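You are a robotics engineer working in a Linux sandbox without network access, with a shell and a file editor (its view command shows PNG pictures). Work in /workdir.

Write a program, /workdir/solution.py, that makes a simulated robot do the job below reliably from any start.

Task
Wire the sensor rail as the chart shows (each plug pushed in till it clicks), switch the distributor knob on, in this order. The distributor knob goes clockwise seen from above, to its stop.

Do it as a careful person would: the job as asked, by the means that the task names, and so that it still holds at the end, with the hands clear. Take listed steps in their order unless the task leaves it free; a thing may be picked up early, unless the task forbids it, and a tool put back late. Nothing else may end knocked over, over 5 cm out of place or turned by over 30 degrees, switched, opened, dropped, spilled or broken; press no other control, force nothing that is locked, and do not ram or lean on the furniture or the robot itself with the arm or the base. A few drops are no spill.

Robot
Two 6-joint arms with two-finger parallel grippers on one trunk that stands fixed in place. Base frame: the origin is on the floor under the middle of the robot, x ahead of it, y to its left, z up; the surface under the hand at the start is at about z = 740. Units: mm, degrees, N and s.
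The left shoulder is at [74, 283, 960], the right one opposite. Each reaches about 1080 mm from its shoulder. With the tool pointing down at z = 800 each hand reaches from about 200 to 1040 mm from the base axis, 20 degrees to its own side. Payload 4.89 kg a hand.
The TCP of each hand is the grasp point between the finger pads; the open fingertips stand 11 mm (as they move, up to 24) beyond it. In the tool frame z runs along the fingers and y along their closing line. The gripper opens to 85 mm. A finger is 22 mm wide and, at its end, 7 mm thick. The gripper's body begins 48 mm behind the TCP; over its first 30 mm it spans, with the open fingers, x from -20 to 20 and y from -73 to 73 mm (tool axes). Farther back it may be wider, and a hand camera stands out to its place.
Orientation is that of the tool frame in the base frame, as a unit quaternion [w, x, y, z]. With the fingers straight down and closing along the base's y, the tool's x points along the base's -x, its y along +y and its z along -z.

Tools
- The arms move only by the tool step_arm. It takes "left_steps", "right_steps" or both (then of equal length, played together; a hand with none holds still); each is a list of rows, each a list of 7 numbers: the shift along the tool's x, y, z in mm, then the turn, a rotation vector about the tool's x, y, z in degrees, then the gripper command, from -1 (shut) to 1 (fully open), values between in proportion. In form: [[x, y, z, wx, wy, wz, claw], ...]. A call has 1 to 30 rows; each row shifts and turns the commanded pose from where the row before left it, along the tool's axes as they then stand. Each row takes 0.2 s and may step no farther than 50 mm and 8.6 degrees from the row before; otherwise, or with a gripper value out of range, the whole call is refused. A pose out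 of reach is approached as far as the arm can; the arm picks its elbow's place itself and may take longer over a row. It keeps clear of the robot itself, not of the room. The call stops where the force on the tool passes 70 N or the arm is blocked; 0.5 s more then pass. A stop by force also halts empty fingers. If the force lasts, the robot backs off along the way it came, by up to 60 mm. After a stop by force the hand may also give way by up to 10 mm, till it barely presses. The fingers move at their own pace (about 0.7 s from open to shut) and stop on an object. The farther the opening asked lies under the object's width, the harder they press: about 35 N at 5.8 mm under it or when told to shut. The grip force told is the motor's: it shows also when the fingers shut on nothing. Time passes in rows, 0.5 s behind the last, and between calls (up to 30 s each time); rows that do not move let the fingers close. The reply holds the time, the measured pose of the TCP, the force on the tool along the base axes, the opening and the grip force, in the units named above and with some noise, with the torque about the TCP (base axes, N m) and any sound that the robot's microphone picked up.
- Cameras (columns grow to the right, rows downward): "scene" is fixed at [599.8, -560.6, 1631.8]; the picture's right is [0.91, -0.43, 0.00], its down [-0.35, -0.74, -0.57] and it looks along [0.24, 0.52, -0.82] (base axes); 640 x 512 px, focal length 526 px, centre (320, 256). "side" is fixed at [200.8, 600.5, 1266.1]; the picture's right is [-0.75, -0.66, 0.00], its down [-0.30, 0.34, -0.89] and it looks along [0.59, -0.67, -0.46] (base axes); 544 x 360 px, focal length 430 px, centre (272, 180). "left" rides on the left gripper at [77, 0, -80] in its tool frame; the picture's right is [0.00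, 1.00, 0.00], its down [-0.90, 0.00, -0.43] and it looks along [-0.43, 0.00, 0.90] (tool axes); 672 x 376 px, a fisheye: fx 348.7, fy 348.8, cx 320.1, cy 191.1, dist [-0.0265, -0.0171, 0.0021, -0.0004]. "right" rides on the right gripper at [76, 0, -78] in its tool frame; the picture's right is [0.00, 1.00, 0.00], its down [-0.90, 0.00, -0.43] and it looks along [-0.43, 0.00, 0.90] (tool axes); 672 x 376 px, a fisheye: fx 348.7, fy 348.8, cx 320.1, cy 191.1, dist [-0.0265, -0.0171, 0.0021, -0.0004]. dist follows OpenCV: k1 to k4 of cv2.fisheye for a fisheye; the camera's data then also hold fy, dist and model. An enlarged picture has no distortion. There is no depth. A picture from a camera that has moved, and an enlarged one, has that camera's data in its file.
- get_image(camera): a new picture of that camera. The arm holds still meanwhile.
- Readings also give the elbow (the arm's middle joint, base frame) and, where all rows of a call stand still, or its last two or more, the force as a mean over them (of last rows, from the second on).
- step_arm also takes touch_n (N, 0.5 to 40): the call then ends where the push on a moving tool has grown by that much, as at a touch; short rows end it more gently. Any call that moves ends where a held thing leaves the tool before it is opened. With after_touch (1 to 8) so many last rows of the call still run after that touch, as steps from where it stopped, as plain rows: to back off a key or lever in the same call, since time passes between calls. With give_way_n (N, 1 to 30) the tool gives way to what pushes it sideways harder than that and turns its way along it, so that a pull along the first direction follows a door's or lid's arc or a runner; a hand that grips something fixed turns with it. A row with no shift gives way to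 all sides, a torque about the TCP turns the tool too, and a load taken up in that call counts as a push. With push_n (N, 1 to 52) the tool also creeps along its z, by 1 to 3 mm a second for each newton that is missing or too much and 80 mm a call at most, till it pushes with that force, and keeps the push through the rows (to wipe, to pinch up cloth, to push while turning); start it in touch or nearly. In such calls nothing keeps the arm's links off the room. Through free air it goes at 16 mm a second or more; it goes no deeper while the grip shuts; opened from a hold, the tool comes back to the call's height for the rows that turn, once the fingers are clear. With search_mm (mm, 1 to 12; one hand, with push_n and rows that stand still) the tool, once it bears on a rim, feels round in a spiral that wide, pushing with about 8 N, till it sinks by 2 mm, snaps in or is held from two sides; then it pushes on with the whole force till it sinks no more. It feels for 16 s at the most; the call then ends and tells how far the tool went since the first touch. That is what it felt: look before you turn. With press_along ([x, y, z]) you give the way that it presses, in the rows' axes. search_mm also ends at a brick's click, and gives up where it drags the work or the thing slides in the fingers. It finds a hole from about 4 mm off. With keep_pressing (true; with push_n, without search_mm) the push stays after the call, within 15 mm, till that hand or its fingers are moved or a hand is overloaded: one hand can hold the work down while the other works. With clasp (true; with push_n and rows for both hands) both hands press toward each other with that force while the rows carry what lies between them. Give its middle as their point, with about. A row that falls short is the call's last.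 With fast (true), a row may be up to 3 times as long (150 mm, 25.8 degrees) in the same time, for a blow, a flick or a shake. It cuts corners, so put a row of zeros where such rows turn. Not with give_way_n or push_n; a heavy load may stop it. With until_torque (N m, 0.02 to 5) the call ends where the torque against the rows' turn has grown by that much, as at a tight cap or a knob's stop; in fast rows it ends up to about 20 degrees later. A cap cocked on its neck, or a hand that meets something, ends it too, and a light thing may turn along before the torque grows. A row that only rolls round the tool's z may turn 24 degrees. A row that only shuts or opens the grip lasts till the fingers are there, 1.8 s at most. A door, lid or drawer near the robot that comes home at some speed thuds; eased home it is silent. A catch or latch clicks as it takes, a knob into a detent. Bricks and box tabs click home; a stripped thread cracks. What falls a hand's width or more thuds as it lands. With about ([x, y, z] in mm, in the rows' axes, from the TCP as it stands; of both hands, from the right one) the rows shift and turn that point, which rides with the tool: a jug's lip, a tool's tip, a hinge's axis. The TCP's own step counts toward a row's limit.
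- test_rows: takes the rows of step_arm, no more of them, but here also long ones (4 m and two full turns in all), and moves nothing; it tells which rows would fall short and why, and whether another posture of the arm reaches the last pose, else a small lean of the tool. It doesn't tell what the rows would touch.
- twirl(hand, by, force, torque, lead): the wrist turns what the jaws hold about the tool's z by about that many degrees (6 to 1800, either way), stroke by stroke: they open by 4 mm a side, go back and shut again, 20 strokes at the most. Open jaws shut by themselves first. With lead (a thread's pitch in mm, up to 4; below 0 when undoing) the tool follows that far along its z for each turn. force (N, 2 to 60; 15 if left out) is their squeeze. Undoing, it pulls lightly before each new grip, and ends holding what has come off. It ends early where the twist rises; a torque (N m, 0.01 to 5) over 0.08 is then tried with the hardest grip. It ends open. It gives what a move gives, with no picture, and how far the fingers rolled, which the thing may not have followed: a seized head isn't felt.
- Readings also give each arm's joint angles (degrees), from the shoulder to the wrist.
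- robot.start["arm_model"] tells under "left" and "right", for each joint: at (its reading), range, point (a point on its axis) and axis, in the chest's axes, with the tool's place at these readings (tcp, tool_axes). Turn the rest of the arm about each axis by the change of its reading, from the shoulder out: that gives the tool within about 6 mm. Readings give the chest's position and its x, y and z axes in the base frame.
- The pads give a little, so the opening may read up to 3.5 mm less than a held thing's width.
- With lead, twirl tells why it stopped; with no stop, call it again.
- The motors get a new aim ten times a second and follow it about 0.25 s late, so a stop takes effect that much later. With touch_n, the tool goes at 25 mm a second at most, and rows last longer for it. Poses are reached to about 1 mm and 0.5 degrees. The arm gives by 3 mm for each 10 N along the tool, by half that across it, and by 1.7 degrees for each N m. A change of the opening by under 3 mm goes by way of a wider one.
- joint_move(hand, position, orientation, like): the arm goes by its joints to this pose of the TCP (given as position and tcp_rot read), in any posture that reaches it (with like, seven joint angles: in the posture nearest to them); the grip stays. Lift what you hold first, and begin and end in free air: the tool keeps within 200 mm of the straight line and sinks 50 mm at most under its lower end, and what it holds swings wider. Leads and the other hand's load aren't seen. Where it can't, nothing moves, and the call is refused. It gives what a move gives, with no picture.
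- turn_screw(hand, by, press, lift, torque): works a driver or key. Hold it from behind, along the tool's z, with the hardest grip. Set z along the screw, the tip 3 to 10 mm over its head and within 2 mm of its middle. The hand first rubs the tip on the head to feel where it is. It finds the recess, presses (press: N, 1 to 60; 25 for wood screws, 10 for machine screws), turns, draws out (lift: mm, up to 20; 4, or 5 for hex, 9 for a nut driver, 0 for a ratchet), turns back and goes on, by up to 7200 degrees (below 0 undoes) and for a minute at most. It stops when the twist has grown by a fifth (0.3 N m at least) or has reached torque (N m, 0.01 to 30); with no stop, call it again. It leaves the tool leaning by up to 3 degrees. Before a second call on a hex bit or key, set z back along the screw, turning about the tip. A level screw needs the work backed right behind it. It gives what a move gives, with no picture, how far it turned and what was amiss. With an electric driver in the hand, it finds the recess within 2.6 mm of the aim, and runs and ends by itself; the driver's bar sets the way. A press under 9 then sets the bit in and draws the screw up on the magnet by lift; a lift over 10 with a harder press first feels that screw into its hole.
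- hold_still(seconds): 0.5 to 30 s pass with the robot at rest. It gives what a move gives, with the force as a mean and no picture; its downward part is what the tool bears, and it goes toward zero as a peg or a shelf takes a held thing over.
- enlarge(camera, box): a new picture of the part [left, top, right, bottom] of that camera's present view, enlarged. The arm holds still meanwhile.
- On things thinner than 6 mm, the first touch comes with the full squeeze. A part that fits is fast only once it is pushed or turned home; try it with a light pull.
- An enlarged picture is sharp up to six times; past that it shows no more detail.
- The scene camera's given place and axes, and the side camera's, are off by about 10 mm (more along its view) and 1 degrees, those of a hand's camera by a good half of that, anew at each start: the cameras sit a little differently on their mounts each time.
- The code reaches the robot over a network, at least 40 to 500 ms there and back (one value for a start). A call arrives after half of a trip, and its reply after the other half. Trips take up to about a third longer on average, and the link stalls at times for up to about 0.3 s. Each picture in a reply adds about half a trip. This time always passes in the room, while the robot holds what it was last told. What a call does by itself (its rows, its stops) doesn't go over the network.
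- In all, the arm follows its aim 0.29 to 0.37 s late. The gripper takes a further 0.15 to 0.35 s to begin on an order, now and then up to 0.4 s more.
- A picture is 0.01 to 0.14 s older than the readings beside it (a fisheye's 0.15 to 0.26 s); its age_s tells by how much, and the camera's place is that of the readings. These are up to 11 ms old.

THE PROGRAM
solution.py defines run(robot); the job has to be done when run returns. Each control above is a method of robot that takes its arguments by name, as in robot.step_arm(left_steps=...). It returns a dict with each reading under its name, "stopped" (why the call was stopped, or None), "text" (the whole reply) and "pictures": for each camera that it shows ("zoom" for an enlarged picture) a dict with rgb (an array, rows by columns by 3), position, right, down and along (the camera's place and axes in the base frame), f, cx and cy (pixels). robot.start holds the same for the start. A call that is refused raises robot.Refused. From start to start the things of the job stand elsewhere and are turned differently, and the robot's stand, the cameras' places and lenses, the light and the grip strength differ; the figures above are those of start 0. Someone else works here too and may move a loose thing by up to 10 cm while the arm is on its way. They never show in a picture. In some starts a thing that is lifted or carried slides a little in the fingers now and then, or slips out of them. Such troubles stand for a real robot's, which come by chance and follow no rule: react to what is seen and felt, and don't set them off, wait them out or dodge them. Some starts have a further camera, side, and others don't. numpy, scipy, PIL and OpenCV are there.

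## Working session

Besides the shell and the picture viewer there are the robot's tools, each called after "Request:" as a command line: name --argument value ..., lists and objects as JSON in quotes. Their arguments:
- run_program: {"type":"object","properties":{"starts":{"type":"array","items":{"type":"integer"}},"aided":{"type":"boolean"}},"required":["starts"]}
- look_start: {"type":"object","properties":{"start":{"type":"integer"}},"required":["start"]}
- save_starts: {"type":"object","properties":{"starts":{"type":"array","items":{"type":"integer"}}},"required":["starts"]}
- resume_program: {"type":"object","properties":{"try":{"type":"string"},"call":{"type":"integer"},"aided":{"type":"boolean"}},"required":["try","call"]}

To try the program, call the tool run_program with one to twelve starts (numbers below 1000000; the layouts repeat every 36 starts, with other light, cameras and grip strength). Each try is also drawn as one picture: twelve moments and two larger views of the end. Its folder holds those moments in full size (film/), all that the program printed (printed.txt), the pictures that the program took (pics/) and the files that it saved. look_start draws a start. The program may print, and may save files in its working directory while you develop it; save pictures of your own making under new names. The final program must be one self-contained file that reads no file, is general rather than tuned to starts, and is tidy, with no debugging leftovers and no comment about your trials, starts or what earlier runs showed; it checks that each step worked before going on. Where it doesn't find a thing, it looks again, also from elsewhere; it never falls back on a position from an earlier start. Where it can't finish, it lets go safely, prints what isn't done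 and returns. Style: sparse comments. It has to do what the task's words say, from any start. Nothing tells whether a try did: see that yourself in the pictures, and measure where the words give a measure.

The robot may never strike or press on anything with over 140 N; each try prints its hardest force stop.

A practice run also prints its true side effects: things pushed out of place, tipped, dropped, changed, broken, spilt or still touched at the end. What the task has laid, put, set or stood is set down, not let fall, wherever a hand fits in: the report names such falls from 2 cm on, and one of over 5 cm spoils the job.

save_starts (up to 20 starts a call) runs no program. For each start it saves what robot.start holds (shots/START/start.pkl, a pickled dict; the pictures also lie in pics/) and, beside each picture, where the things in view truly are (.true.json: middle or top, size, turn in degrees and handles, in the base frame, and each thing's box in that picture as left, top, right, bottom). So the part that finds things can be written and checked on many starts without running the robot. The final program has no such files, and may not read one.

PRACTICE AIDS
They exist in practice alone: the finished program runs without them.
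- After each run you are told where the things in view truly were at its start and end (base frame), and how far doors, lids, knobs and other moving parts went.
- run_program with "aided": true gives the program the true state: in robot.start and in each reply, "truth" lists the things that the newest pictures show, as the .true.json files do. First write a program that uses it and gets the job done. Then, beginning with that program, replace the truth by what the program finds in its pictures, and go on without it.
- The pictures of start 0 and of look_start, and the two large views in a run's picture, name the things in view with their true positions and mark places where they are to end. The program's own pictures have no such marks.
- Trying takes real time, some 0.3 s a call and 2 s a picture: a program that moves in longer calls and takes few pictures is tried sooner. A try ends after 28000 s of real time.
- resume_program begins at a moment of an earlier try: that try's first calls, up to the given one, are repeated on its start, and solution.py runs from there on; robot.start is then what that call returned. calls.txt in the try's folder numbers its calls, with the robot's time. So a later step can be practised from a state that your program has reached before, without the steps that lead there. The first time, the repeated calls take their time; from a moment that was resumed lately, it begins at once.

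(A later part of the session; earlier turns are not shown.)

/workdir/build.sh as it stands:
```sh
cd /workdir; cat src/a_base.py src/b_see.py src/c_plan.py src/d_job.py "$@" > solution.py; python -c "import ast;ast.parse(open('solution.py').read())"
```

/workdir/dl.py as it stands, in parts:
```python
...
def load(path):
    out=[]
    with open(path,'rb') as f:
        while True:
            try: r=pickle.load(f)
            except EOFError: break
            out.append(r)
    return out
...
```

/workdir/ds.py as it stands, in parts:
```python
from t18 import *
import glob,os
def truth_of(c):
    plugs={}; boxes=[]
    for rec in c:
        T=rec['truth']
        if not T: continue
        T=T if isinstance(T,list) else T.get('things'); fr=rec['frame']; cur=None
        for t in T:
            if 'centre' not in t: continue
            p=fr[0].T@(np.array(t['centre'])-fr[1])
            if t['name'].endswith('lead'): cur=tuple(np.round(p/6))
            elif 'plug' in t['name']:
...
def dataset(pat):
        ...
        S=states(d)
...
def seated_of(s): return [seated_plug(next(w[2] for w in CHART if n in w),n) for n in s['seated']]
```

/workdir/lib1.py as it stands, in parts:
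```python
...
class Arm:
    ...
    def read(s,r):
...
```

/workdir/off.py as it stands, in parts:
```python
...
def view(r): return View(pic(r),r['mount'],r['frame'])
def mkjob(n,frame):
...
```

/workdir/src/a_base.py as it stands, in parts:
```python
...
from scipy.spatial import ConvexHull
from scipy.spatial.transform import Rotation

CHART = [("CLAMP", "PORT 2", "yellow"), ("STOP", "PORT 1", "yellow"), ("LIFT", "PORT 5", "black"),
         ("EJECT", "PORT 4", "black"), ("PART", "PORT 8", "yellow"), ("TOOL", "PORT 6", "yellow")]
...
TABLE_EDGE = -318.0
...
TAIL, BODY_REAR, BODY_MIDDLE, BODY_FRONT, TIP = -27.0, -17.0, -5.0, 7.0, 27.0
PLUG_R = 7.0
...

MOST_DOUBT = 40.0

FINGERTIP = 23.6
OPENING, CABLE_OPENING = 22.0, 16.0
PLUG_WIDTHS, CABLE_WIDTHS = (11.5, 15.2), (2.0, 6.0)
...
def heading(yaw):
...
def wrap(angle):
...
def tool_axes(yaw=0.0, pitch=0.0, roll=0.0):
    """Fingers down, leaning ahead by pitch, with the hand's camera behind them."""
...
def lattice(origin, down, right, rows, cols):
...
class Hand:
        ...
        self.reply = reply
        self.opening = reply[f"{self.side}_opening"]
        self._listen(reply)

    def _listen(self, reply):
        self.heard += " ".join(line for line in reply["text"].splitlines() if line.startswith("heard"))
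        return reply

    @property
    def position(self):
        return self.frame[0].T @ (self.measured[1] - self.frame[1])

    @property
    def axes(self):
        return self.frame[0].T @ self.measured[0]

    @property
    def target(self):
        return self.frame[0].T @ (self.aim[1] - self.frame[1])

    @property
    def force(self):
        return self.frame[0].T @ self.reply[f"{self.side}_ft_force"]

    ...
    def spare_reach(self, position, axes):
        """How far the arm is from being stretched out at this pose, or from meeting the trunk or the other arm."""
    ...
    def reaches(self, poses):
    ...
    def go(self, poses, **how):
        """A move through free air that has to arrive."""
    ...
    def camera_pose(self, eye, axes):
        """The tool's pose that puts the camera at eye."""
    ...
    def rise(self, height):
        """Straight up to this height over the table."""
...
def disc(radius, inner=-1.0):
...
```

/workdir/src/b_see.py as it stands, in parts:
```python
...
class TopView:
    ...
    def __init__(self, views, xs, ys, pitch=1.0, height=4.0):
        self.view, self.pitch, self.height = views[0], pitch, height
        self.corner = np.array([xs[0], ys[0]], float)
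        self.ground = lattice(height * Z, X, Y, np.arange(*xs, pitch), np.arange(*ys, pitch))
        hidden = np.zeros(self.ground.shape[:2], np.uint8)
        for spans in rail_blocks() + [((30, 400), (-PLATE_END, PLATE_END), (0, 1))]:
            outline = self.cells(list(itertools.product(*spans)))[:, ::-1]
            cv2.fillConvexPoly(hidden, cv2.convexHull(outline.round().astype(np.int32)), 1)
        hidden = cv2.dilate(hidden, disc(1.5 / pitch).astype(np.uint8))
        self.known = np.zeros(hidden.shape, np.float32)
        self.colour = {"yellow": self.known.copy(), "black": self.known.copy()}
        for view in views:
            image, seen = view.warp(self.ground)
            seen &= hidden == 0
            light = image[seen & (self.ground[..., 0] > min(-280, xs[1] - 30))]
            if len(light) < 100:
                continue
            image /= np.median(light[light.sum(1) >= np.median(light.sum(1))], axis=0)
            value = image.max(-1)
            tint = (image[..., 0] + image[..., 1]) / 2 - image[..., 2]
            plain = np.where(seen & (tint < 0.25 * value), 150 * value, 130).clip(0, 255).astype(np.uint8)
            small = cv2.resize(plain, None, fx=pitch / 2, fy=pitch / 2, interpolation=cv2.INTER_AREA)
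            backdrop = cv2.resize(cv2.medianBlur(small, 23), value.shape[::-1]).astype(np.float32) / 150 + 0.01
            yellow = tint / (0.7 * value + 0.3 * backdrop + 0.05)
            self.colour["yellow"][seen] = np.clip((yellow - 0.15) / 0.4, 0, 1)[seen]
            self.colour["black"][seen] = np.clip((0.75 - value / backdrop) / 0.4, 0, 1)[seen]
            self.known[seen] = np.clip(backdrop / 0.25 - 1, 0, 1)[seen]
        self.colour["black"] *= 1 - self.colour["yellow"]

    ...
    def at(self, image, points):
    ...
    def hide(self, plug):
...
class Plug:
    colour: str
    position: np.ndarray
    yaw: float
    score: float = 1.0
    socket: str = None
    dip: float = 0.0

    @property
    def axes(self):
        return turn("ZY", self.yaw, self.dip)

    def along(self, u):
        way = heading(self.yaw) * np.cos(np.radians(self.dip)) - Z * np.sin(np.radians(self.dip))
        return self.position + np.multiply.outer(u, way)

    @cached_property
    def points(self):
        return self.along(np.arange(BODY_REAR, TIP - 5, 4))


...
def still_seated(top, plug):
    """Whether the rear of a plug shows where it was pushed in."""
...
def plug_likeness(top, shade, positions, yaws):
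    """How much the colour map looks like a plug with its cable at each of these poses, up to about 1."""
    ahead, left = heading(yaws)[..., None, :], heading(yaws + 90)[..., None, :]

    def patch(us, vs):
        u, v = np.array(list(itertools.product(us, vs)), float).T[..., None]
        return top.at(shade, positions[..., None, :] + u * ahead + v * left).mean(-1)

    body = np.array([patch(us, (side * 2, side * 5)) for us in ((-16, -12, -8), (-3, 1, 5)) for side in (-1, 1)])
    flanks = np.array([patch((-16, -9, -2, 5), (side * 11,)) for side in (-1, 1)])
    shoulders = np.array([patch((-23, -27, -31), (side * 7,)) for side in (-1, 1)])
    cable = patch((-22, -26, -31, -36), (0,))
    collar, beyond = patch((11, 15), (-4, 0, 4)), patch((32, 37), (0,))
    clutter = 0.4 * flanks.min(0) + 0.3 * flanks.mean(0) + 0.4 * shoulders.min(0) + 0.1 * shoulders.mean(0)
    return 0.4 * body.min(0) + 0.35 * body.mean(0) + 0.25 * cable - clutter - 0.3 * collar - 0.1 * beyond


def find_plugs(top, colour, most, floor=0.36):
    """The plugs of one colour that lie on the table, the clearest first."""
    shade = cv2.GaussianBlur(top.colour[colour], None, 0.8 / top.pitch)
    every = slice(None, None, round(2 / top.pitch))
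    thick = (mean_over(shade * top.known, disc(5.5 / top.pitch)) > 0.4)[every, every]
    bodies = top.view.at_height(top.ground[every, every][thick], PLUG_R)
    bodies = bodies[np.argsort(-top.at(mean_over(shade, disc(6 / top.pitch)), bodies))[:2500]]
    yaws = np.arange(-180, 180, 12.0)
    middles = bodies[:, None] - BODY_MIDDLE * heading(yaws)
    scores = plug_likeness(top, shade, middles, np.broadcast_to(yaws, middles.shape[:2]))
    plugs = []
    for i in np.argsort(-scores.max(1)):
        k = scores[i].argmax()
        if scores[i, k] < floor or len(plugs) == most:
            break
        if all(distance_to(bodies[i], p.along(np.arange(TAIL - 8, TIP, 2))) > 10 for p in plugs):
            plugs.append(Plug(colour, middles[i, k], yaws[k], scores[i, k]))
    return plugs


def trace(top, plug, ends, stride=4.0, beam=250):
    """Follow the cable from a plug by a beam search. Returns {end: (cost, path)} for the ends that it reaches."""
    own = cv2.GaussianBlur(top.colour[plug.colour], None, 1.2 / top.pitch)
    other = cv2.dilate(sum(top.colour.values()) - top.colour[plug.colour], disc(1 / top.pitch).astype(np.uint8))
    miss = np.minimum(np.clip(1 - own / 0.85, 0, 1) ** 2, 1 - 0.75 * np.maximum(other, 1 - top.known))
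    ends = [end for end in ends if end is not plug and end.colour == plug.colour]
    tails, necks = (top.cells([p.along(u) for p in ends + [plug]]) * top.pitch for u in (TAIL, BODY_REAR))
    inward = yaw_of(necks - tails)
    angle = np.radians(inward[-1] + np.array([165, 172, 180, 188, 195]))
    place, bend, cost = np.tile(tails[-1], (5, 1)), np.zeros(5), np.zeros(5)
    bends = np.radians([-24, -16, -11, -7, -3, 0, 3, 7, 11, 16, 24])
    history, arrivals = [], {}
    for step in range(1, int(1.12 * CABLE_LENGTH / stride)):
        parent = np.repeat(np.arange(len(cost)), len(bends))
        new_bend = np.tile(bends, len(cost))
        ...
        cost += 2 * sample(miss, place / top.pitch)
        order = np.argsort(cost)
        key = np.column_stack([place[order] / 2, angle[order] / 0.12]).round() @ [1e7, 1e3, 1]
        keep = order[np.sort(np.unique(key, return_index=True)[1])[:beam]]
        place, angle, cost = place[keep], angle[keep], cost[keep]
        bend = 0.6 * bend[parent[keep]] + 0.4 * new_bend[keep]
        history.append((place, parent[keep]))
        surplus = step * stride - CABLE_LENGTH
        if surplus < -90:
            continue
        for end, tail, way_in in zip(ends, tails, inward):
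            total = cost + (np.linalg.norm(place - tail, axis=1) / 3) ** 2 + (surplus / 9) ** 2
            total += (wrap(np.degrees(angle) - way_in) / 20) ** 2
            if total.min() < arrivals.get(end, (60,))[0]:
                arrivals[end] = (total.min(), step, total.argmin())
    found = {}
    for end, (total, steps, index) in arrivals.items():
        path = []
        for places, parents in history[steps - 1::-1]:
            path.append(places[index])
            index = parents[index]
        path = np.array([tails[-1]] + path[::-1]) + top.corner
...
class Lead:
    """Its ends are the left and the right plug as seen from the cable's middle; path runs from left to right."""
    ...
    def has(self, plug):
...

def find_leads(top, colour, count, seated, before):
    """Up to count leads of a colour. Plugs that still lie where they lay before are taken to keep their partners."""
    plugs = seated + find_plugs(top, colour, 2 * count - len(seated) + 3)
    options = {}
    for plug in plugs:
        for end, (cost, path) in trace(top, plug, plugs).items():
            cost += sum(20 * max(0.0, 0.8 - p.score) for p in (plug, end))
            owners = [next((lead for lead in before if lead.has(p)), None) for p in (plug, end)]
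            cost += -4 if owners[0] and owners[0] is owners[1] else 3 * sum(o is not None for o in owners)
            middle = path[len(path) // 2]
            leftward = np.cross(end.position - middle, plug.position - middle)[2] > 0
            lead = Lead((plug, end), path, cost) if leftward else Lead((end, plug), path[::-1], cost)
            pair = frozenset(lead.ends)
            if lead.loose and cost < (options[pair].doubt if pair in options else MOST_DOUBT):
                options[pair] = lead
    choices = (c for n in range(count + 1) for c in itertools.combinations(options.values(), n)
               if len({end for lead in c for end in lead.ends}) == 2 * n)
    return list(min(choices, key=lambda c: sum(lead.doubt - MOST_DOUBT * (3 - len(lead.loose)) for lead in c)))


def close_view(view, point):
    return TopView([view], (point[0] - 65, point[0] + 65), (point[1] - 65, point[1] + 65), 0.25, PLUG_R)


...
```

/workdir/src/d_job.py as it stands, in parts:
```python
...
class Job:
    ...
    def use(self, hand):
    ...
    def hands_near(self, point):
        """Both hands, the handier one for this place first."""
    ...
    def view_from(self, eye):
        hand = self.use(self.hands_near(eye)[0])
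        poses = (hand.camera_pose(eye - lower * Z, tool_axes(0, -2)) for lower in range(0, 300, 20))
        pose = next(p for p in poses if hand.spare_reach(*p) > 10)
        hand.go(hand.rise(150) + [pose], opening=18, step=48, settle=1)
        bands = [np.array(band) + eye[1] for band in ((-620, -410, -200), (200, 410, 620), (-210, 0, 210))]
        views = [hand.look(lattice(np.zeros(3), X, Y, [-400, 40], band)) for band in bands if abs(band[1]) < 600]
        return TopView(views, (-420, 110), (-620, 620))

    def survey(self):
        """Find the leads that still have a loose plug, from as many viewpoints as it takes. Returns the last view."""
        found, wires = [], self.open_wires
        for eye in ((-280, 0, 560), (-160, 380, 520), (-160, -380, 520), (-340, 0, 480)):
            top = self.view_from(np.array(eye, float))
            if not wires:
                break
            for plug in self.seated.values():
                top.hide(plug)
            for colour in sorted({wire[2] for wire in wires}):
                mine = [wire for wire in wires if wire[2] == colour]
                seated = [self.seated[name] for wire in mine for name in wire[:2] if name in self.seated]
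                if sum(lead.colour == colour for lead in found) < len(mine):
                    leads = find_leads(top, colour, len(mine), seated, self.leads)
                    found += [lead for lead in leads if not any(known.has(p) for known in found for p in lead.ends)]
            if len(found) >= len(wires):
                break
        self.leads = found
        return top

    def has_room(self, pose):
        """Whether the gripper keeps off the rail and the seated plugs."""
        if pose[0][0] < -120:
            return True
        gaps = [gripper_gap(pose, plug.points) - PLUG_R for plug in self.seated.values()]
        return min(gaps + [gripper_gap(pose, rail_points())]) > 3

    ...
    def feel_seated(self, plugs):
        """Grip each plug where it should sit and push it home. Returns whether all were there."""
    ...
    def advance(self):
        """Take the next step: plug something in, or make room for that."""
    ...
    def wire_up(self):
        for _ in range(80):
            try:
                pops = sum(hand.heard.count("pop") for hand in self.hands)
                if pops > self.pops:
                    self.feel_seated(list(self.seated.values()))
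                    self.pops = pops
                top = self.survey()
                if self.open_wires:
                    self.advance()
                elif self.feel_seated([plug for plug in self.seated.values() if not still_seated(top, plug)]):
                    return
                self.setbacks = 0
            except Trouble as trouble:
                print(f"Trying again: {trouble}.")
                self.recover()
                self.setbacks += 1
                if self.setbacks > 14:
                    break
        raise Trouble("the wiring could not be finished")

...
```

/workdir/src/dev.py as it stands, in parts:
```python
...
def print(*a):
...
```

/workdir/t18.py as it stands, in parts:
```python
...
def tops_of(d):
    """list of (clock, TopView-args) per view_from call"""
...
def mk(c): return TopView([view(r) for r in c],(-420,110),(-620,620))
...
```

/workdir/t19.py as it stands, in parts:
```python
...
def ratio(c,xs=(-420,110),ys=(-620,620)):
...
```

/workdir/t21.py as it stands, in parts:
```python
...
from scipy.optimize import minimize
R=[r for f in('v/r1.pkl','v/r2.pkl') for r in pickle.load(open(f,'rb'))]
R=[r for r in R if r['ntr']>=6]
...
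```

View /workdir/v/a.png

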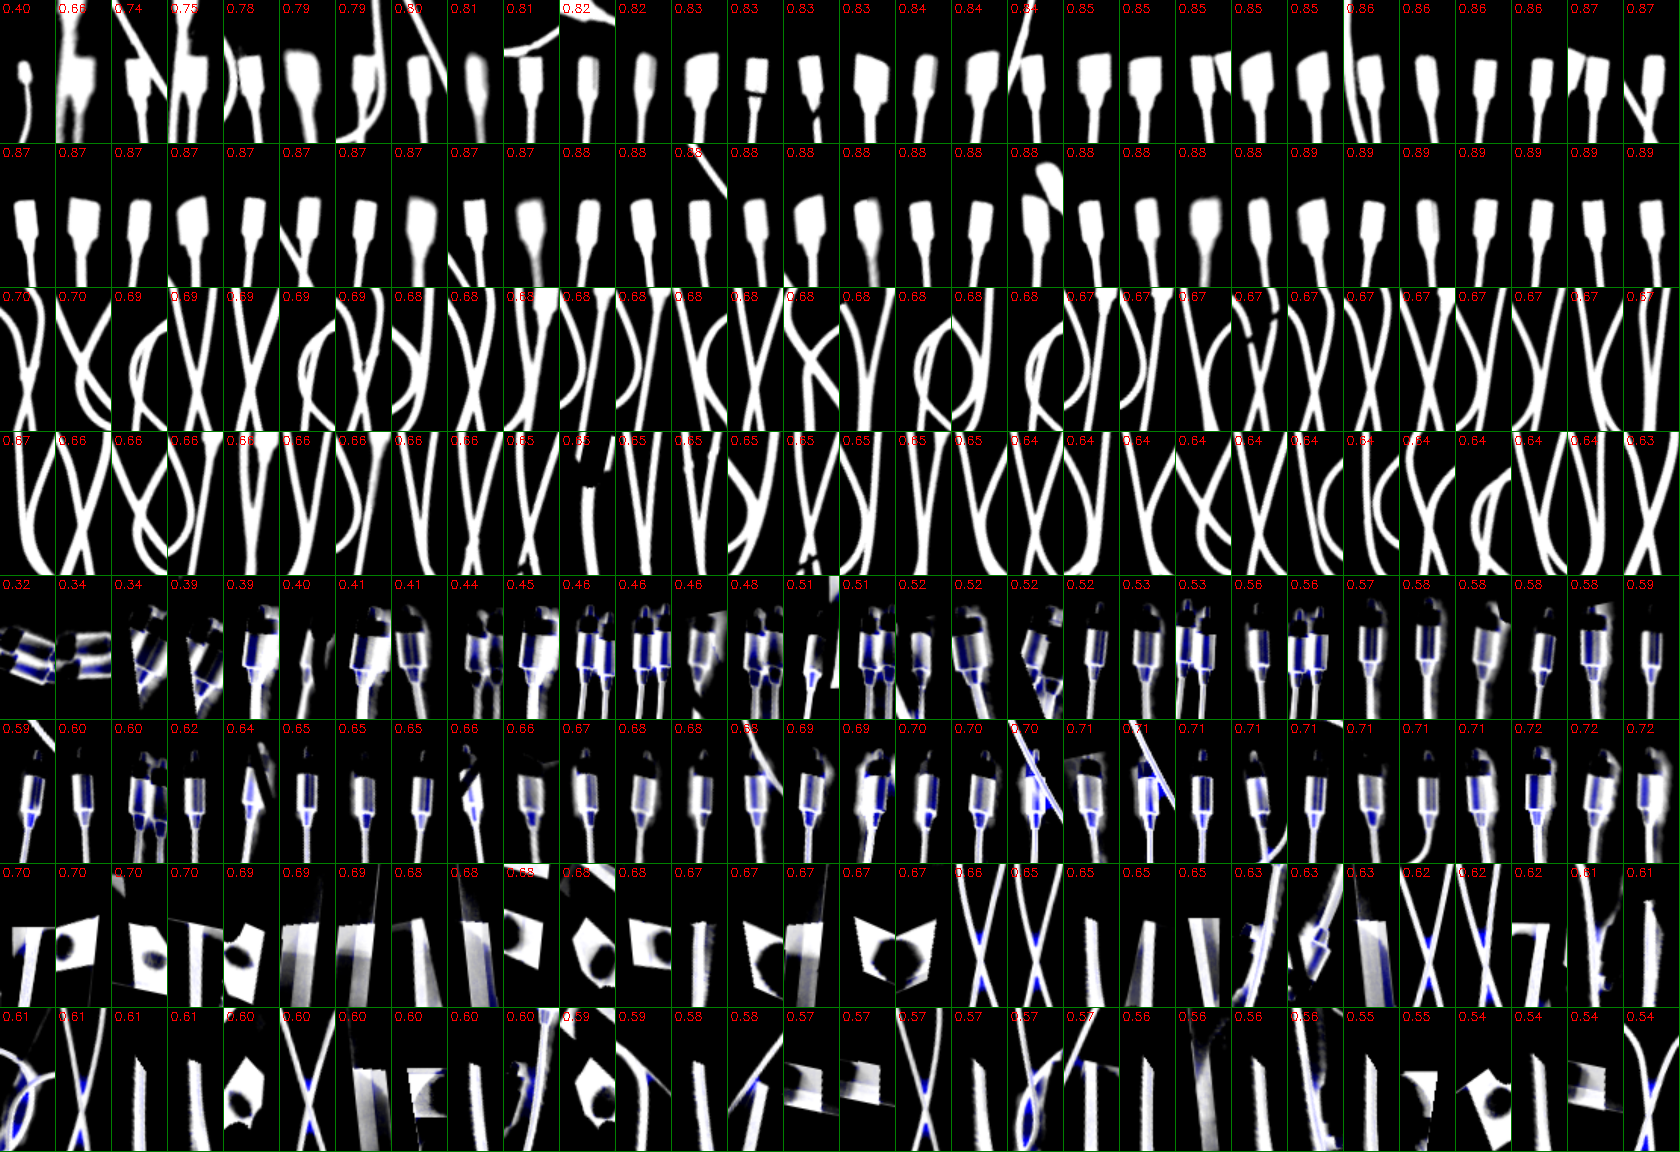

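```bash
cd /workdir; cat > t22.py <<'E'
import pickle,numpy as np,cv2
from scipy.optimize import minimize
R=[r for f in('v/r1.pkl','v/r2.pkl') for r in pickle.load(open(f,'rb'))]
R=[r for r in R if r['ntr']>=6 and (r['dist']<7 and r['score']>0.4 or r['dist']>25 and not(r['col']=='yellow' and r['score']>0.73))]
A=np.array([cv2.GaussianBlur(r['A'].astype(np.float32)/255,None,0.8) for r in R]); y=np.array([r['dist']<7 for r in R])
def P(us,vs): return A[:,np.array(us)+50][:,:,np.array(vs)+18].mean((1,2))
def S(us,vs): return np.array([P(us,[s*v for v in vs]) for s in(-1,1)])
body=np.concatenate([S(us,(5,)) for us in((-15,-11,-7),(-3,1,4))]); core=P((-15,-9,-3,3),(-2,2))
fl=S((-16,-9,-2,5),(11,)); sh=S((-23,-27,-31),(7,)); front=S((11,15,19),(3,7)); far=S((24,30,36),(4,9))
F=dict(bmin=body.min(0),bmean=body.mean(0),core=core,flmin=fl.min(0),flmax=fl.max(0),shmin=sh.min(0),shmax=sh.max(0),cable=P((-22,-26,-31,-36),(0,)),
  frmin=front.min(0),frmax=front.max(0),farmin=far.min(0),farmax=far.max(0),collar=P((11,15),(-3,0,3)),beyond=P((32,37),(0,)))
def fit(names):
    Xm=np.column_stack([F[n] for n in names]+[np.ones(len(y))]); w0=np.where(y,3.0,1.0)
    f=lambda w:(w0*np.logaddexp(0,-(2*y-1)*(Xm@w))).sum()+0.3*(w[:-1]**2).sum()
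    w=minimize(f,np.zeros(Xm.shape[1]),method='BFGS'); s=Xm@w.x
    print(round(w.fun),dict(zip(names+['1'],w.x.round(1).tolist()))); rep(s)
def rep(s):
    for col in('yellow','black'):
        m=np.array([r['col']==col for r in R]); T,Fa=s[m&y],s[m&~y]
        print('  ',col,np.percentile(T,[0,1,5,25,50]).round(2),np.percentile(Fa,[50,75,90,99,100]).round(2),'false above 2% true:',(Fa>np.percentile(T,2)).sum())
rep(np.array([r['score'] for r in R]))
fit(list(F))
fit(['bmin','bmean','flmin','shmin','cable','frmin','frmax','collar','farmax'])
fit(['bmin','bmean','flmin','shmin','cable','collar','farmax'])
fit(['bmean','flmin','shmin','cable','collar','farmin','farmax'])
E
python t22.py
```

```text
   yellow [0.4  0.67 0.87 0.91 0.94] [0.42 0.46 0.57 0.68 0.73] false above 2% true: 0
   black [0.41 0.44 0.52 0.74 0.84] [0.36 0.41 0.5  0.7  0.78] false above 2% true: 732
1416 {'bmin': 7.5, 'bmean': 4.9, 'core': -0.0, 'flmin': -0.4, 'flmax': 0.3, 'shmin': 1.2, 'shmax': -3.3, 'cable': 5.1, 'frmin': -5.0, 'frmax': -3.8, 'farmin': 0.1, 'farmax': -4.6, 'collar': 3.3, 'beyond': -2.2, '1': -9.4}
   yellow [-4.59 -0.97  4.7   6.13  7.1 ] [-4.46 -4.14 -3.16 -0.1   4.25] false above 2% true: 1
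   black [-4.84 -3.41 -0.1   3.    4.57] [-4.86 -4.27 -3.    2.18  4.25] false above 2% true: 310
1485 {'bmin': 7.5, 'bmean': 4.3, 'flmin': -0.7, 'shmin': -0.6, 'cable': 5.1, 'frmin': -5.7, 'frmax': -4.3, 'collar': 2.3, 'farmax': -4.4, '1': -9.4}
   yellow [-4.65 -0.6   4.56  5.78  6.7 ] [-4.46 -4.13 -3.25 -0.3   3.66] false above 2% true: 1
   black [-5.06 -3.58  0.05  2.82  4.27] [-4.89 -4.3  -2.94  2.38  5.35] false above 2% true: 302
1605 {'bmin': 8.2, 'bmean': 3.3, 'flmin': -1.5, 'shmin': -1.6, 'cable': 4.6, 'collar': -0.7, 'farmax': -8.0, '1': -9.0}
   yellow [-4.93 -1.87  3.76  5.24  6.11] [-4.4  -4.11 -2.49  0.36  4.38] false above 2% true: 16
   black [-5.41 -4.05 -0.13  2.73  4.17] [-4.7  -4.21 -3.23  1.95  4.74] false above 2% true: 297
1823 {'bmean': 12.1, 'flmin': -3.5, 'shmin': -1.4, 'cable': 4.2, 'collar': -0.5, 'farmin': -3.5, 'farmax': -8.3, '1': -10.6}
   yellow [-4.97 -2.72  3.71  4.52  5.06] [-5.38 -4.54 -1.51  1.28  4.16] false above 2% true: 65
   black [-6.74 -4.18 -0.06  2.38  3.5 ] [-5.54 -4.53 -2.54  1.87  4.54] false above 2% true: 352
```

```bash
cd /workdir; python - <<'E'
def sub(path, a, b):
    s=open(path).read(); assert s.count(a)==1, (s.count(a), a); open(path,'w').write(s.replace(a,b))
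def between(path, a, b, new):
    s=open(path).read(); i=s.index(a); j=s.index(b,i); open(path,'w').write(s[:i]+new+s[j:])
B='src/b_see.py'
between(B,"    body = np.array([patch(us, (side * 2","    every = slice(",'''    def sides(us, vs):
        return np.array([patch(us, vs), patch(us, np.negative(vs))])

    body = np.concatenate([sides((-15, -11, -7), (5,)), sides((-3, 1, 4), (5,))])
    cable = patch((-22, -26, -31, -36), (0,))
    beside = 0.2 * sides((-16, -9, -2, 5), (11,)).min(0) + 0.15 * sides((-23, -27, -31), (7,)).mean(0)
    before = 0.45 * sides((11, 15, 19), (3, 7)).mean(0) + 0.25 * sides((24, 30, 36), (4, 9)).max(0)
    return 0.45 * body.min(0) + 0.25 * body.mean(0) + 0.3 * cable - beside - before


def find_plugs(top, colour, most, floor=0.36):
    """The plugs of one colour that lie on the table, the clearest first."""
    shade = top.colour[colour]
    if colour == "black":
        # Fills the streak of glare along a plug.
        shade = cv2.morphologyEx(shade, cv2.MORPH_CLOSE, disc(3 / top.pitch).astype(np.uint8))
    shade = cv2.GaussianBlur(shade, None, 0.8 / top.pitch)
''')
sub(B,'''    """Follow the cable from a plug by a beam search. Returns {end: (cost, path)} for the ends that it reaches."""''',
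'''    """Follow the cable from a plug by a beam search. Returns {end: (cost, path)} for the ends that it reaches,
    and for an unseen end, with a score of 0, where the cable's length runs out."""''')
sub(B,'''    miss = np.minimum(np.clip(1 - own / 0.85, 0, 1) ** 2, 1 - 0.75 * np.maximum(other, 1 - top.known))
    ends = [end for end in ends if end is not plug and end.colour == plug.colour]
''','''    excused = np.maximum.reduce([other, 1 - top.known, top.ground[..., 0] < TABLE_EDGE])
    miss = np.minimum(np.clip(1 - own / 0.85, 0, 1) ** 2, 1 - 0.75 * excused)
    ends = [end for end in ends if end is not plug and not (end.socket and plug.socket)]
''')
sub(B,'''        if surplus < -90:
            continue
''','''        if surplus < -90:
            continue
        if 0 <= surplus < stride and plug.score > 0.6:
            tail, yaw = np.array([*(place[0] + top.corner), PLUG_R]), wrap(np.degrees(angle[0]))
            arrivals[Plug(plug.colour, tail - TAIL * heading(yaw), yaw, 0.0)] = (cost[0] + 6, step, 0)
''')
between(B,"def find_leads(","def close_view(",'''def possible_leads(top, colour, count, seated, before):
    """The ways in which plugs of a colour may be joined. Those that lie as they lay before likely keep their partners."""
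    plugs = seated + find_plugs(top, colour, 2 * count - len(seated) + 3)
    options = {}
    for plug in plugs:
        for end, (cost, path) in trace(top, plug, plugs).items():
            middle = path[len(path) // 2]
            cost += sum(20 * max(0.0, 0.8 - p.score) for p in (plug, end)) + abs(middle[1] - top.view.eye[1]) / 200
            owners = [next((lead for lead in before if lead.has(p)), None) for p in (plug, end)]
            cost += -4 if owners[0] and owners[0] is owners[1] else 3 * sum(o is not None for o in owners)
            leftward = np.cross(end.position - middle, plug.position - middle)[2] > 0
            lead = Lead((plug, end), path, cost) if leftward else Lead((end, plug), path[::-1], cost)
            pair = frozenset(lead.ends)
            if cost < (options[pair].doubt if pair in options else lead.most_doubt):
                options[pair] = lead
    return list(options.values())


def likeliest_leads(options, count):
    """Up to count of the options that share neither a plug nor most of their cable."""
    @cache
    def apart(lead, other):
        shared = (cdist(lead.path[:, :2], other.path[:, :2]).min(1) < 5).mean()
        return shared < 0.6 and not any(lead.has(plug) for plug in other.ends)

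    def sets(options, count):
        yield []
        for i, lead in enumerate(options if count else []):
            for rest in sets([other for other in options[i + 1:] if apart(lead, other)], count - 1):
                yield [lead, *rest]

    return min(sets(options, count), key=lambda leads: sum(lead.doubt - lead.most_doubt for lead in leads))


''')
sub(B,'''    @cached_property
    def points(self):
        return np.concatenate([self.path[::2]''','''    @property
    def most_doubt(self):
        """A lead that is known to start at a socket is believed more readily."""
        return 40.0 * (3 - len(self.loose))

    @cached_property
    def points(self):
        return np.concatenate([self.path[::2]''')
A='src/a_base.py'
sub(A,"MOST_DOUBT = 40.0\n\n","")
sub(A,"from scipy.spatial.transform","from scipy.spatial.distance import cdist\nfrom scipy.spatial.transform")
D='src/d_job.py'
between(D,"    def survey(self):","    def has_room(",'''    def survey(self):
        """Find the leads that still have a loose plug, from as many viewpoints as it takes. Returns the last view."""
        unsure = {colour: [wire for wire in self.open_wires if wire[2] == colour] for _, _, colour in self.open_wires}
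        options, found = {colour: [] for colour in unsure}, {}
        for eye in VIEWPOINTS:
            top = self.view_from(np.array(eye, float))
            for plug in self.seated.values() if unsure else ():
                top.hide(plug)
            for colour, wires in list(unsure.items()):
                seated = [self.seated[name] for wire in wires for name in wire[:2] if name in self.seated]
                options[colour] += possible_leads(top, colour, len(wires), seated, self.leads)
                found[colour] = likeliest_leads(options[colour], len(wires))
                if sum(lead.doubt < 14 - self.setbacks for lead in found[colour]) == len(wires):
                    del unsure[colour]
            if not unsure:
                break
        self.leads = [lead for leads in found.values() for lead in leads]
        return top

''')
sub(A,"FINGERTIP = 23.6\n","VIEWPOINTS = [(-280, 0, 560), (-260, -330, 480), (-260, 330, 480), (-340, 0, 460)]\n\nFINGERTIP = 23.6\n")
E
cat > t23.py <<'E'
from ds import *
import json
for d in ['runs/018_start18','runs/020_start111','runs/020_start120','runs/020_start122','runs/019_start35']:
    fr=[r for r in load(d+'/log.pkl') if r['tag']=='view_from'][0]['frame']
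    for dx in (0,):
        j=mkjob(int(d.split('start')[1]),fr); out=[]
        for eye in VIEWPOINTS+[(-200,330,480),(-200,-330,480)]:
            eye=np.array(eye,float); hand=j.hands_near(eye)[0]
            out.append([next((lower for lower in range(0,300,20) if h.spare_reach(*h.camera_pose(eye-lower*Z,tool_axes(0,-2)))>10),None) for h in j.hands])
        print(d,fr[1].round(),out)
E
python t23.py
```

```text
runs/018_start18 [540.  -0. 739.] [[0, 0], [None, 0], [0, None], [0, 0], [0, None], [None, 0]]
runs/020_start111 [889. -51. 739.] [[80, 0], [None, 0], [0, None], [0, 0], [0, None], [None, 0]]
runs/020_start120 [890.  -0. 740.] [[40, 20], [None, 0], [0, None], [0, 0], [0, None], [None, 0]]
runs/020_start122 [ 740. -151.  740.] [[20, 0], [None, 0], [0, 0], [0, 0], [0, 60], [None, 0]]
runs/019_start35 [ 790. -100.  740.] [[20, 0], [None, 0], [0, 120], [0, 0], [0, 240], [None, 0]]
```

```bash
cd /workdir; python - <<'E'
def sub(path, a, b):
    s=open(path).read(); assert s.count(a)==1, (s.count(a), a); open(path,'w').write(s.replace(a,b))
D='src/d_job.py'
sub(D,'''        hand = self.use(self.hands_near(eye)[0])
        poses = (hand.camera_pose(eye - lower * Z, tool_axes(0, -2)) for lower in range(0, 300, 20))
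        pose = next(p for p in poses if hand.spare_reach(*p) > 10)
        hand.go(hand.rise(150) + [pose], opening=18, step=48, settle=1)
''','''        hand, pose = next((hand, pose) for hand in self.hands_near(eye) for lower in range(0, 200, 20)
                          if hand.reaches([pose := hand.camera_pose(eye - lower * Z, tool_axes(0, -2))]))
        self.use(hand).go(hand.rise(150) + [pose], opening=18, step=48, settle=1)
''')
sub(D,"            for plug in self.seated.values() if unsure else ():","            for plug in self.seated.values():")
sub(D,'''        self.leads = [lead for leads in found.values() for lead in leads]
        return top
''','''        self.leads = [lead for leads in found.values() for lead in leads]
''')
sub(D,"as it takes. Returns the last view.","as it takes.")
sub(D,'''                top = self.survey()
                if self.open_wires:
                    self.advance()
                elif self.feel_seated([plug for plug in self.seated.values() if not still_seated(top, plug)]):
                    return
''','''                if self.open_wires:
                    self.survey()
                    self.advance()
                else:
                    top = self.view_from(np.array(VIEWPOINTS[0], float))
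                    if self.feel_seated([plug for plug in self.seated.values() if not still_seated(top, plug)]):
                        return
''')
E
cat > t24.py <<'E'
from ds import *
def same(a,b): return a.colour==b.colour and all(any(np.linalg.norm(p.position[:2]-q.position[:2])<10 for q in b.ends) for p in a.ends)
def fmt(l): return '%s%d%s'%(l.colour[0],l.doubt,[(int(p.position[0]),int(p.position[1]),round(float(p.score),2)) for p in l.ends])
import collections
st=collections.Counter(); D=[]
for pat in sys.argv[1:]:
  last=None
  for d,k,c,s,tr in dataset(pat):
    if last!=(d,s['n']):
        if last is None or last[0]!=d: before=[]
        else: before=[l for v in found.values() for l in v]
        seated=seated_of(s); ow=[w for w in CHART if not all(n in s['seated'] for n in w[:2])]
        unsure={col:[w for w in ow if w[2]==col] for _,_,col in ow}; options={c_:[] for c_ in unsure}; found={}; nv=0
    last=(d,s['n']); nv+=1
    if unsure:
        top=mk(c)
        for p in seated: top.hide(p)
        for col,wires in list(unsure.items()):
            se=[p for p in seated if any(p.socket in w for w in wires)]
            options[col]+=possible_leads(top,col,len(wires),se,before); found[col]=likeliest_leads(options[col],len(wires))
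            if sum(l.doubt<14 for l in found[col])==len(wires): del unsure[col]
        used=nv
    if nv==s['views']:
        new=[l for v in found.values() for l in v]; old=s['leads']; D+=[l.doubt for l in new]
        a=[l for l in new if not any(same(l,o) for o in old)]; b=[o for o in old if not any(same(o,l) for l in new)]
        st['n']+=1; st['unsure']+=bool(unsure); st['diff']+=bool(a or b)
        if a or b or unsure: print(d[5:],s['n'],'v%d/%d'%(used,nv),'%d/%d'%(len(new),len(ow)),list(unsure),'NEW',[fmt(l) for l in a],'OLD',[fmt(l) for l in b],[int(l.doubt) for l in new if l.doubt>=14],flush=True)
print(st,np.percentile(D,[5,50,90,99]))
E
export OMP_NUM_THREADS=1; (timeout 560 python t24.py 'runs/020_start11[0-4]' > v/o1.txt 2>&1 &  timeout 560 python t24.py 'runs/020_start11[6-9]' 'runs/020_start12*' > v/o2.txt 2>&1; wait); cut -c1-230 v/o1.txt v/o2.txt | tr -d "' "
```

```text
020_start1104v1/15/5[black]NEW[]OLD[][17]
020_start1110v4/46/6[black]NEW[b17[(-121,-304,0.43),(-99,-362,0.46)]]OLD[][17]
020_start1111v4/45/6[black]NEW[]OLD[][]
020_start1112v4/45/6[black]NEW[]OLD[][]
020_start1113v4/44/5[black]NEW[]OLD[][]
020_start1114v4/44/5[black]NEW[]OLD[][]
020_start1115v4/44/5[black]NEW[]OLD[][]
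020_start1116v3/34/5[black]NEW[]OLD[b24[(-121,-311,0.45),(-119,-370,0.6)]][]
020_start1117v4/44/5[black]NEW[]OLD[][]
020_start1118v4/43/4[black]NEW[]OLD[][]
020_start1119v3/33/4[black]NEW[]OLD[b21[(-117,-311,0.45),(-119,-370,0.58)]][]
020_start11110v4/43/4[black]NEW[]OLD[][]
020_start11111v3/32/3[black]NEW[]OLD[b24[(-121,-313,0.45),(-119,-370,0.58)]][]
020_start11113v1/13/3[black]NEW[]OLD[][15]
020_start11115v2/22/2[yellow]NEW[y27[(-20,319,0.0),(-17,105,1.0)]]OLD[y32[(-326,215,0.64),(-17,105,1.0)]][27]
020_start11116v2/22/2[yellow]NEW[y23[(-21,321,0.0),(-17,105,1.0)]]OLD[y25[(-326,215,0.65),(-17,105,1.0)]][23]
020_start1130v1/16/6[black]NEW[]OLD[][16]
020_start1131v2/26/6[black]NEW[b16[(-116,-275,0.61),(-130,-288,0.52)]]OLD[b32[(-297,-213,0.54),(-267,-168,0.52)]][16]
020_start1133v1/25/5[]NEW[b10[(-118,-275,0.57),(-128,-288,0.54)]]OLD[b31[(-297,-213,0.53),(-271,-166,0.5)]][]
020_start1134v2/25/5[]NEW[b9[(-116,-275,0.6),(-128,-288,0.56)]]OLD[b33[(-297,-213,0.51),(-267,-168,0.5)]][]
020_start1135v1/24/4[]NEW[b11[(-114,-277,0.58),(-128,-288,0.54)]]OLD[b29[(-297,-213,0.52),(-271,-166,0.49)]][]
020_start1136v1/24/4[]NEW[b9[(-116,-275,0.61),(-128,-288,0.54)]]OLD[b26[(-297,-213,0.52),(-273,-166,0.5)]][]
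020_start1137v1/23/3[]NEW[b10[(-116,-275,0.61),(-128,-288,0.53)]]OLD[b30[(-297,-213,0.51),(-271,-166,0.52)]][]
020_start1138v1/13/3[]NEW[b10[(-116,-275,0.57),(-128,-288,0.56)]]OLD[b39[(-299,-215,0.4),(-272,-171,0.36)]][]
020_start1139v1/13/3[]NEW[b10[(-116,-275,0.58),(-132,-288,0.55)]]OLD[b38[(-299,-215,0.41),(-270,-171,0.36)]][]
020_start11310v1/23/3[]NEW[b10[(-116,-275,0.58),(-132,-288,0.58)]]OLD[b30[(-295,-215,0.53),(-267,-168,0.51)]][]
020_start11311v1/23/3[]NEW[b8[(-118,-273,0.6),(-132,-288,0.57)]]OLD[b29[(-295,-215,0.53),(-267,-168,0.5)]][]
020_start11312v1/23/3[]NEW[b9[(-116,-275,0.59),(-128,-288,0.56)]]OLD[b25[(-297,-213,0.53),(-271,-166,0.49)]][]
020_start11313v1/23/3[]NEW[b8[(-118,-275,0.6),(-132,-288,0.56)]]OLD[b26[(-297,-215,0.53),(-269,-168,0.51)]][]
020_start11314v1/13/3[]NEW[b9[(-118,-273,0.57),(-132,-288,0.58)]]OLD[b39[(-299,-215,0.39),(-270,-171,0.36)]][]
020_start11315v1/23/3[]NEW[b9[(-116,-275,0.57),(-132,-288,0.56)]]OLD[b29[(-295,-215,0.54),(-267,-168,0.51)]][]
020_start11316v1/23/3[]NEW[b9[(-118,-273,0.59),(-130,-288,0.59)]]OLD[b25[(-295,-215,0.56),(-273,-166,0.51)]][]
020_start11317v1/23/3[]NEW[b9[(-116,-275,0.59),(-130,-288,0.57)]]OLD[b25[(-297,-213,0.54),(-273,-166,0.49)]][]
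020_start11318v1/13/3[]NEW[b8[(-118,-273,0.59),(-130,-288,0.59)]]OLD[b39[(-299,-215,0.39),(-270,-171,0.36)]][]
020_start11319v1/23/3[]NEW[b9[(-114,-277,0.58),(-130,-288,0.58)]]OLD[b26[(-297,-215,0.51),(-269,-168,0.51)]][]
020_start11320v1/23/3[]NEW[b9[(-118,-273,0.6),(-130,-288,0.58)]]OLD[b25[(-297,-213,0.52),(-267,-168,0.51)]][]
020_start11321v1/13/3[]NEW[b9[(-116,-275,0.57),(-132,-288,0.55)]]OLD[b38[(-299,-215,0.41),(-270,-171,0.37)]][]
Counter({n:72,diff:26,unsure:18})[-1.160586771.055730519.6018988117.67618013]
020_start1162v1/16/6[black]NEW[]OLD[][30]
020_start1164v1/15/5[]NEW[b4[(-127,-251,0.57),(-121,-360,0.86)]]OLD[b22[(-151,-257,0.46),(-121,-360,0.66)]][]
020_start1173v1/15/5[black]NEW[b21[(-81,-297,0.0),(-92,-355,0.91)]]OLD[b25[(-115,-287,0.37),(-92,-355,0.81)]][21]
020_start1180v1/16/6[black]NEW[]OLD[][14]
020_start1182v2/26/6[black]NEW[b14[(-47,-253,0.61),(-50,-294,0.92)]]OLD[b10[(-45,-241,0.65),(-50,-294,0.84)]][14]
020_start1183v2/25/5[]NEW[b13[(-45,-255,0.59),(-48,-297,0.93)]]OLD[b10[(-47,-243,0.58),(-48,-297,0.86)]][]
020_start1203v1/15/5[black]NEW[]OLD[][15]
Counter({n:104,unsure:5,diff:4})[-0.846834860.57287827.2145014314.21907211]
```

```bash
cd /workdir; cat > t25.py <<'E'
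from t19 import *
T=tops_of('runs/020_start111'); ims=[]
def variants(r):
    b=np.clip((0.75-r)/0.4,0,1)
    c=cv2.morphologyEx(b,cv2.MORPH_CLOSE,disc(3).astype(np.uint8))
    c4=cv2.morphologyEx(b,cv2.MORPH_CLOSE,disc(4).astype(np.uint8))
    n=c4/np.maximum(cv2.dilate(c4,disc(5).astype(np.uint8)),0.5)
    return [r*0.8,b,c,n]
for c in T[0:1]+T[4:8]+T[12:16]:
    r=ratio(c)
    ims.append(np.vstack([(v[::-1,::-1][150:290,890:1020].clip(0,1)*255).astype(np.uint8) for v in variants(r)]))
cv2.imwrite('v/a.png',cv2.resize(np.hstack(ims),None,fx=1.5,fy=1.5))
E
python t25.py
```

```text
(no output)
```

View /workdir/v/a.png

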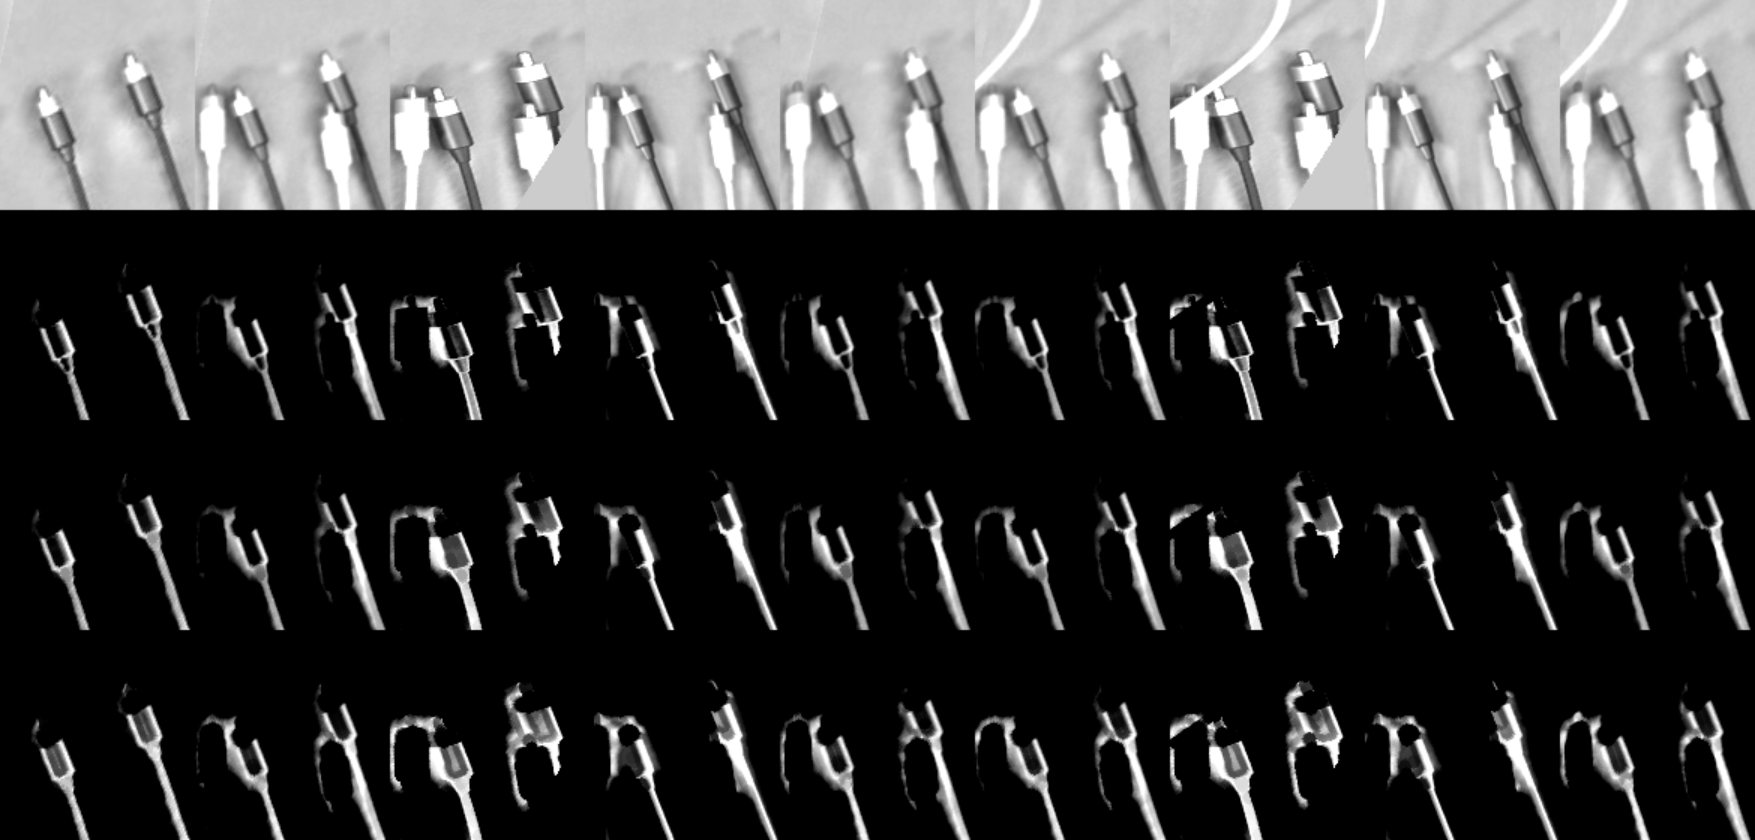

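```bash
cd /workdir; python - <<'E'
def sub(path, a, b):
    s=open(path).read(); assert s.count(a)==1, (s.count(a), a); open(path,'w').write(s.replace(a,b))
B='src/b_see.py'
sub(B,'''        self.colour = {"yellow": self.known.copy(), "black": self.known.copy()}
''','''        self.colour = {"yellow": self.known.copy(), "black": self.known.copy()}
        self.shine = self.known.copy()
''')
sub(B,'''            self.known[seen] =''','''            self.shine[seen] = np.clip((image.min(-1) / backdrop - 1) / 0.4, 0, 1)[seen]
            self.known[seen] =''')
sub(B,'''            arrivals[Plug(plug.colour, tail - TAIL * heading(yaw), yaw, 0.0)] = (cost[0] + 6, step, 0)
''','''            unseen = Plug(plug.colour, tail - TAIL * heading(yaw), yaw, 0.0)
            if top.at(top.known, unseen.position) > 0.5 or tail[0] < TABLE_EDGE:
                arrivals[unseen] = (cost[0] + 12, step, 0)
''')
E
cat > t20.py <<'E'
from ds import *
from t19 import ratio
rows=[]
def feats(top,shade,p):
    ahead,left=heading(np.array(p.yaw)),heading(np.array(p.yaw+90))
    return (top.at(shade,lattice(p.position,ahead,left,np.arange(-56,52,1.),np.arange(-24,25,1.))).clip(0,1)*255).astype(np.uint8)
MAN={'020_start111':(range(0,12),[(-121,-306,12),(-99,-362,12)]),'020_start113':(range(1,30),[(-116,-275,-36),(-129,-288,-24)])}
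for pat in sys.argv[2:]:
  for d,k,c,s,tr in dataset(pat):
    if all(n in s['seated'] for n in('LIFT','PORT 5','EJECT','PORT 4')) and k%4: continue
    if d.endswith('113') and s['n']>9: continue
    top=mk(c); rat=ratio(c)
    for p in seated_of(s): top.hide(p)
    true=[p for l in s['leads'] if l.colour=='black' and l.doubt<25 for p in l.loose]
    if tr: true=[p for p in true if any(np.linalg.norm(q[1][:2]-p.position[:2])<8 for q in tr)]
    if d[5:] in MAN and s['n'] in MAN[d[5:]][0]:
        true=[p for p in true if p.position[1]>-140]+[Plug('black',np.array([x,y,7.]),a) for x,y,a in MAN[d[5:]][1]]
    known=[p.position for p in true]+[q[1] for q in tr if q[0]=='black']+[p.position for l in s['leads'] if l.colour=='black' and not d.endswith('113') for p in l.loose]
    cand=[(p,0) for p in find_plugs(top,'black',10,0.2) if all(np.linalg.norm(p.position[:2]-q[:2])>25 for q in known)]
    cand+=[(p,1) for p in true if top.at(top.known,p.along(np.array([-45.,-20,5]))).min()>0.5]
    for p,lab_ in cand:
        rows.append(dict(d=d,k=k,n=s['n'],p=p.position,yaw=p.yaw,score=p.score,y=lab_,eye=top.view.eye,
                 B=feats(top,top.colour['black'],p),R=feats(top,rat/2,p),S=feats(top,top.shine,p),Y=feats(top,top.colour['yellow'],p),K=feats(top,top.known,p)))
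pickle.dump(rows,open(sys.argv[1],'wb')); print(len(rows),sum(r['y'] for r in rows))
E
export OMP_NUM_THREADS=1; (timeout 570 python t20.py v/r1.pkl 'runs/01[458]_*' 'runs/020_start11[0-3]' &  timeout 570 python t20.py v/r2.pkl 'runs/019_*' 'runs/020_start11[4-9]' 'runs/020_start12*'; wait)
```

```text
2029 589
```

```bash
cd /workdir; export OMP_NUM_THREADS=1; (timeout 575 python t20.py v/r2.pkl 'runs/019_*' &  timeout 575 python t20.py v/r3.pkl  'runs/020_start11[4-9]' 'runs/020_start12*'; wait); ls -la v/r?.pkl
```

```text
871 250
1158 339
-rw-r--r-- 1 agent agent 64990841 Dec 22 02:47 v/r1.pkl
-rw-r--r-- 1 agent agent 31018511 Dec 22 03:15 v/r2.pkl
-rw-r--r-- 1 agent agent 23330119 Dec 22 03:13 v/r3.pkl
```

```bash
cd /workdir; export OMP_NUM_THREADS=1; (timeout 575 python t20.py v/r1.pkl 'runs/018_*' 'runs/015_start7' &  timeout 575 python t20.py v/r4.pkl  'runs/020_start11[0-3]' 'runs/015_start1' 'runs/015_start13' 'runs/014_start0'; wait); ls -la v/r?.pkl
```

```text
1060 313
1216 340
-rw-r--r-- 1 agent agent 28393657 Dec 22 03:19 v/r1.pkl
-rw-r--r-- 1 agent agent 31018511 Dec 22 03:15 v/r2.pkl
-rw-r--r-- 1 agent agent 23330119 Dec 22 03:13 v/r3.pkl
-rw-r--r-- 1 agent agent 32564286 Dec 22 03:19 v/r4.pkl
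```

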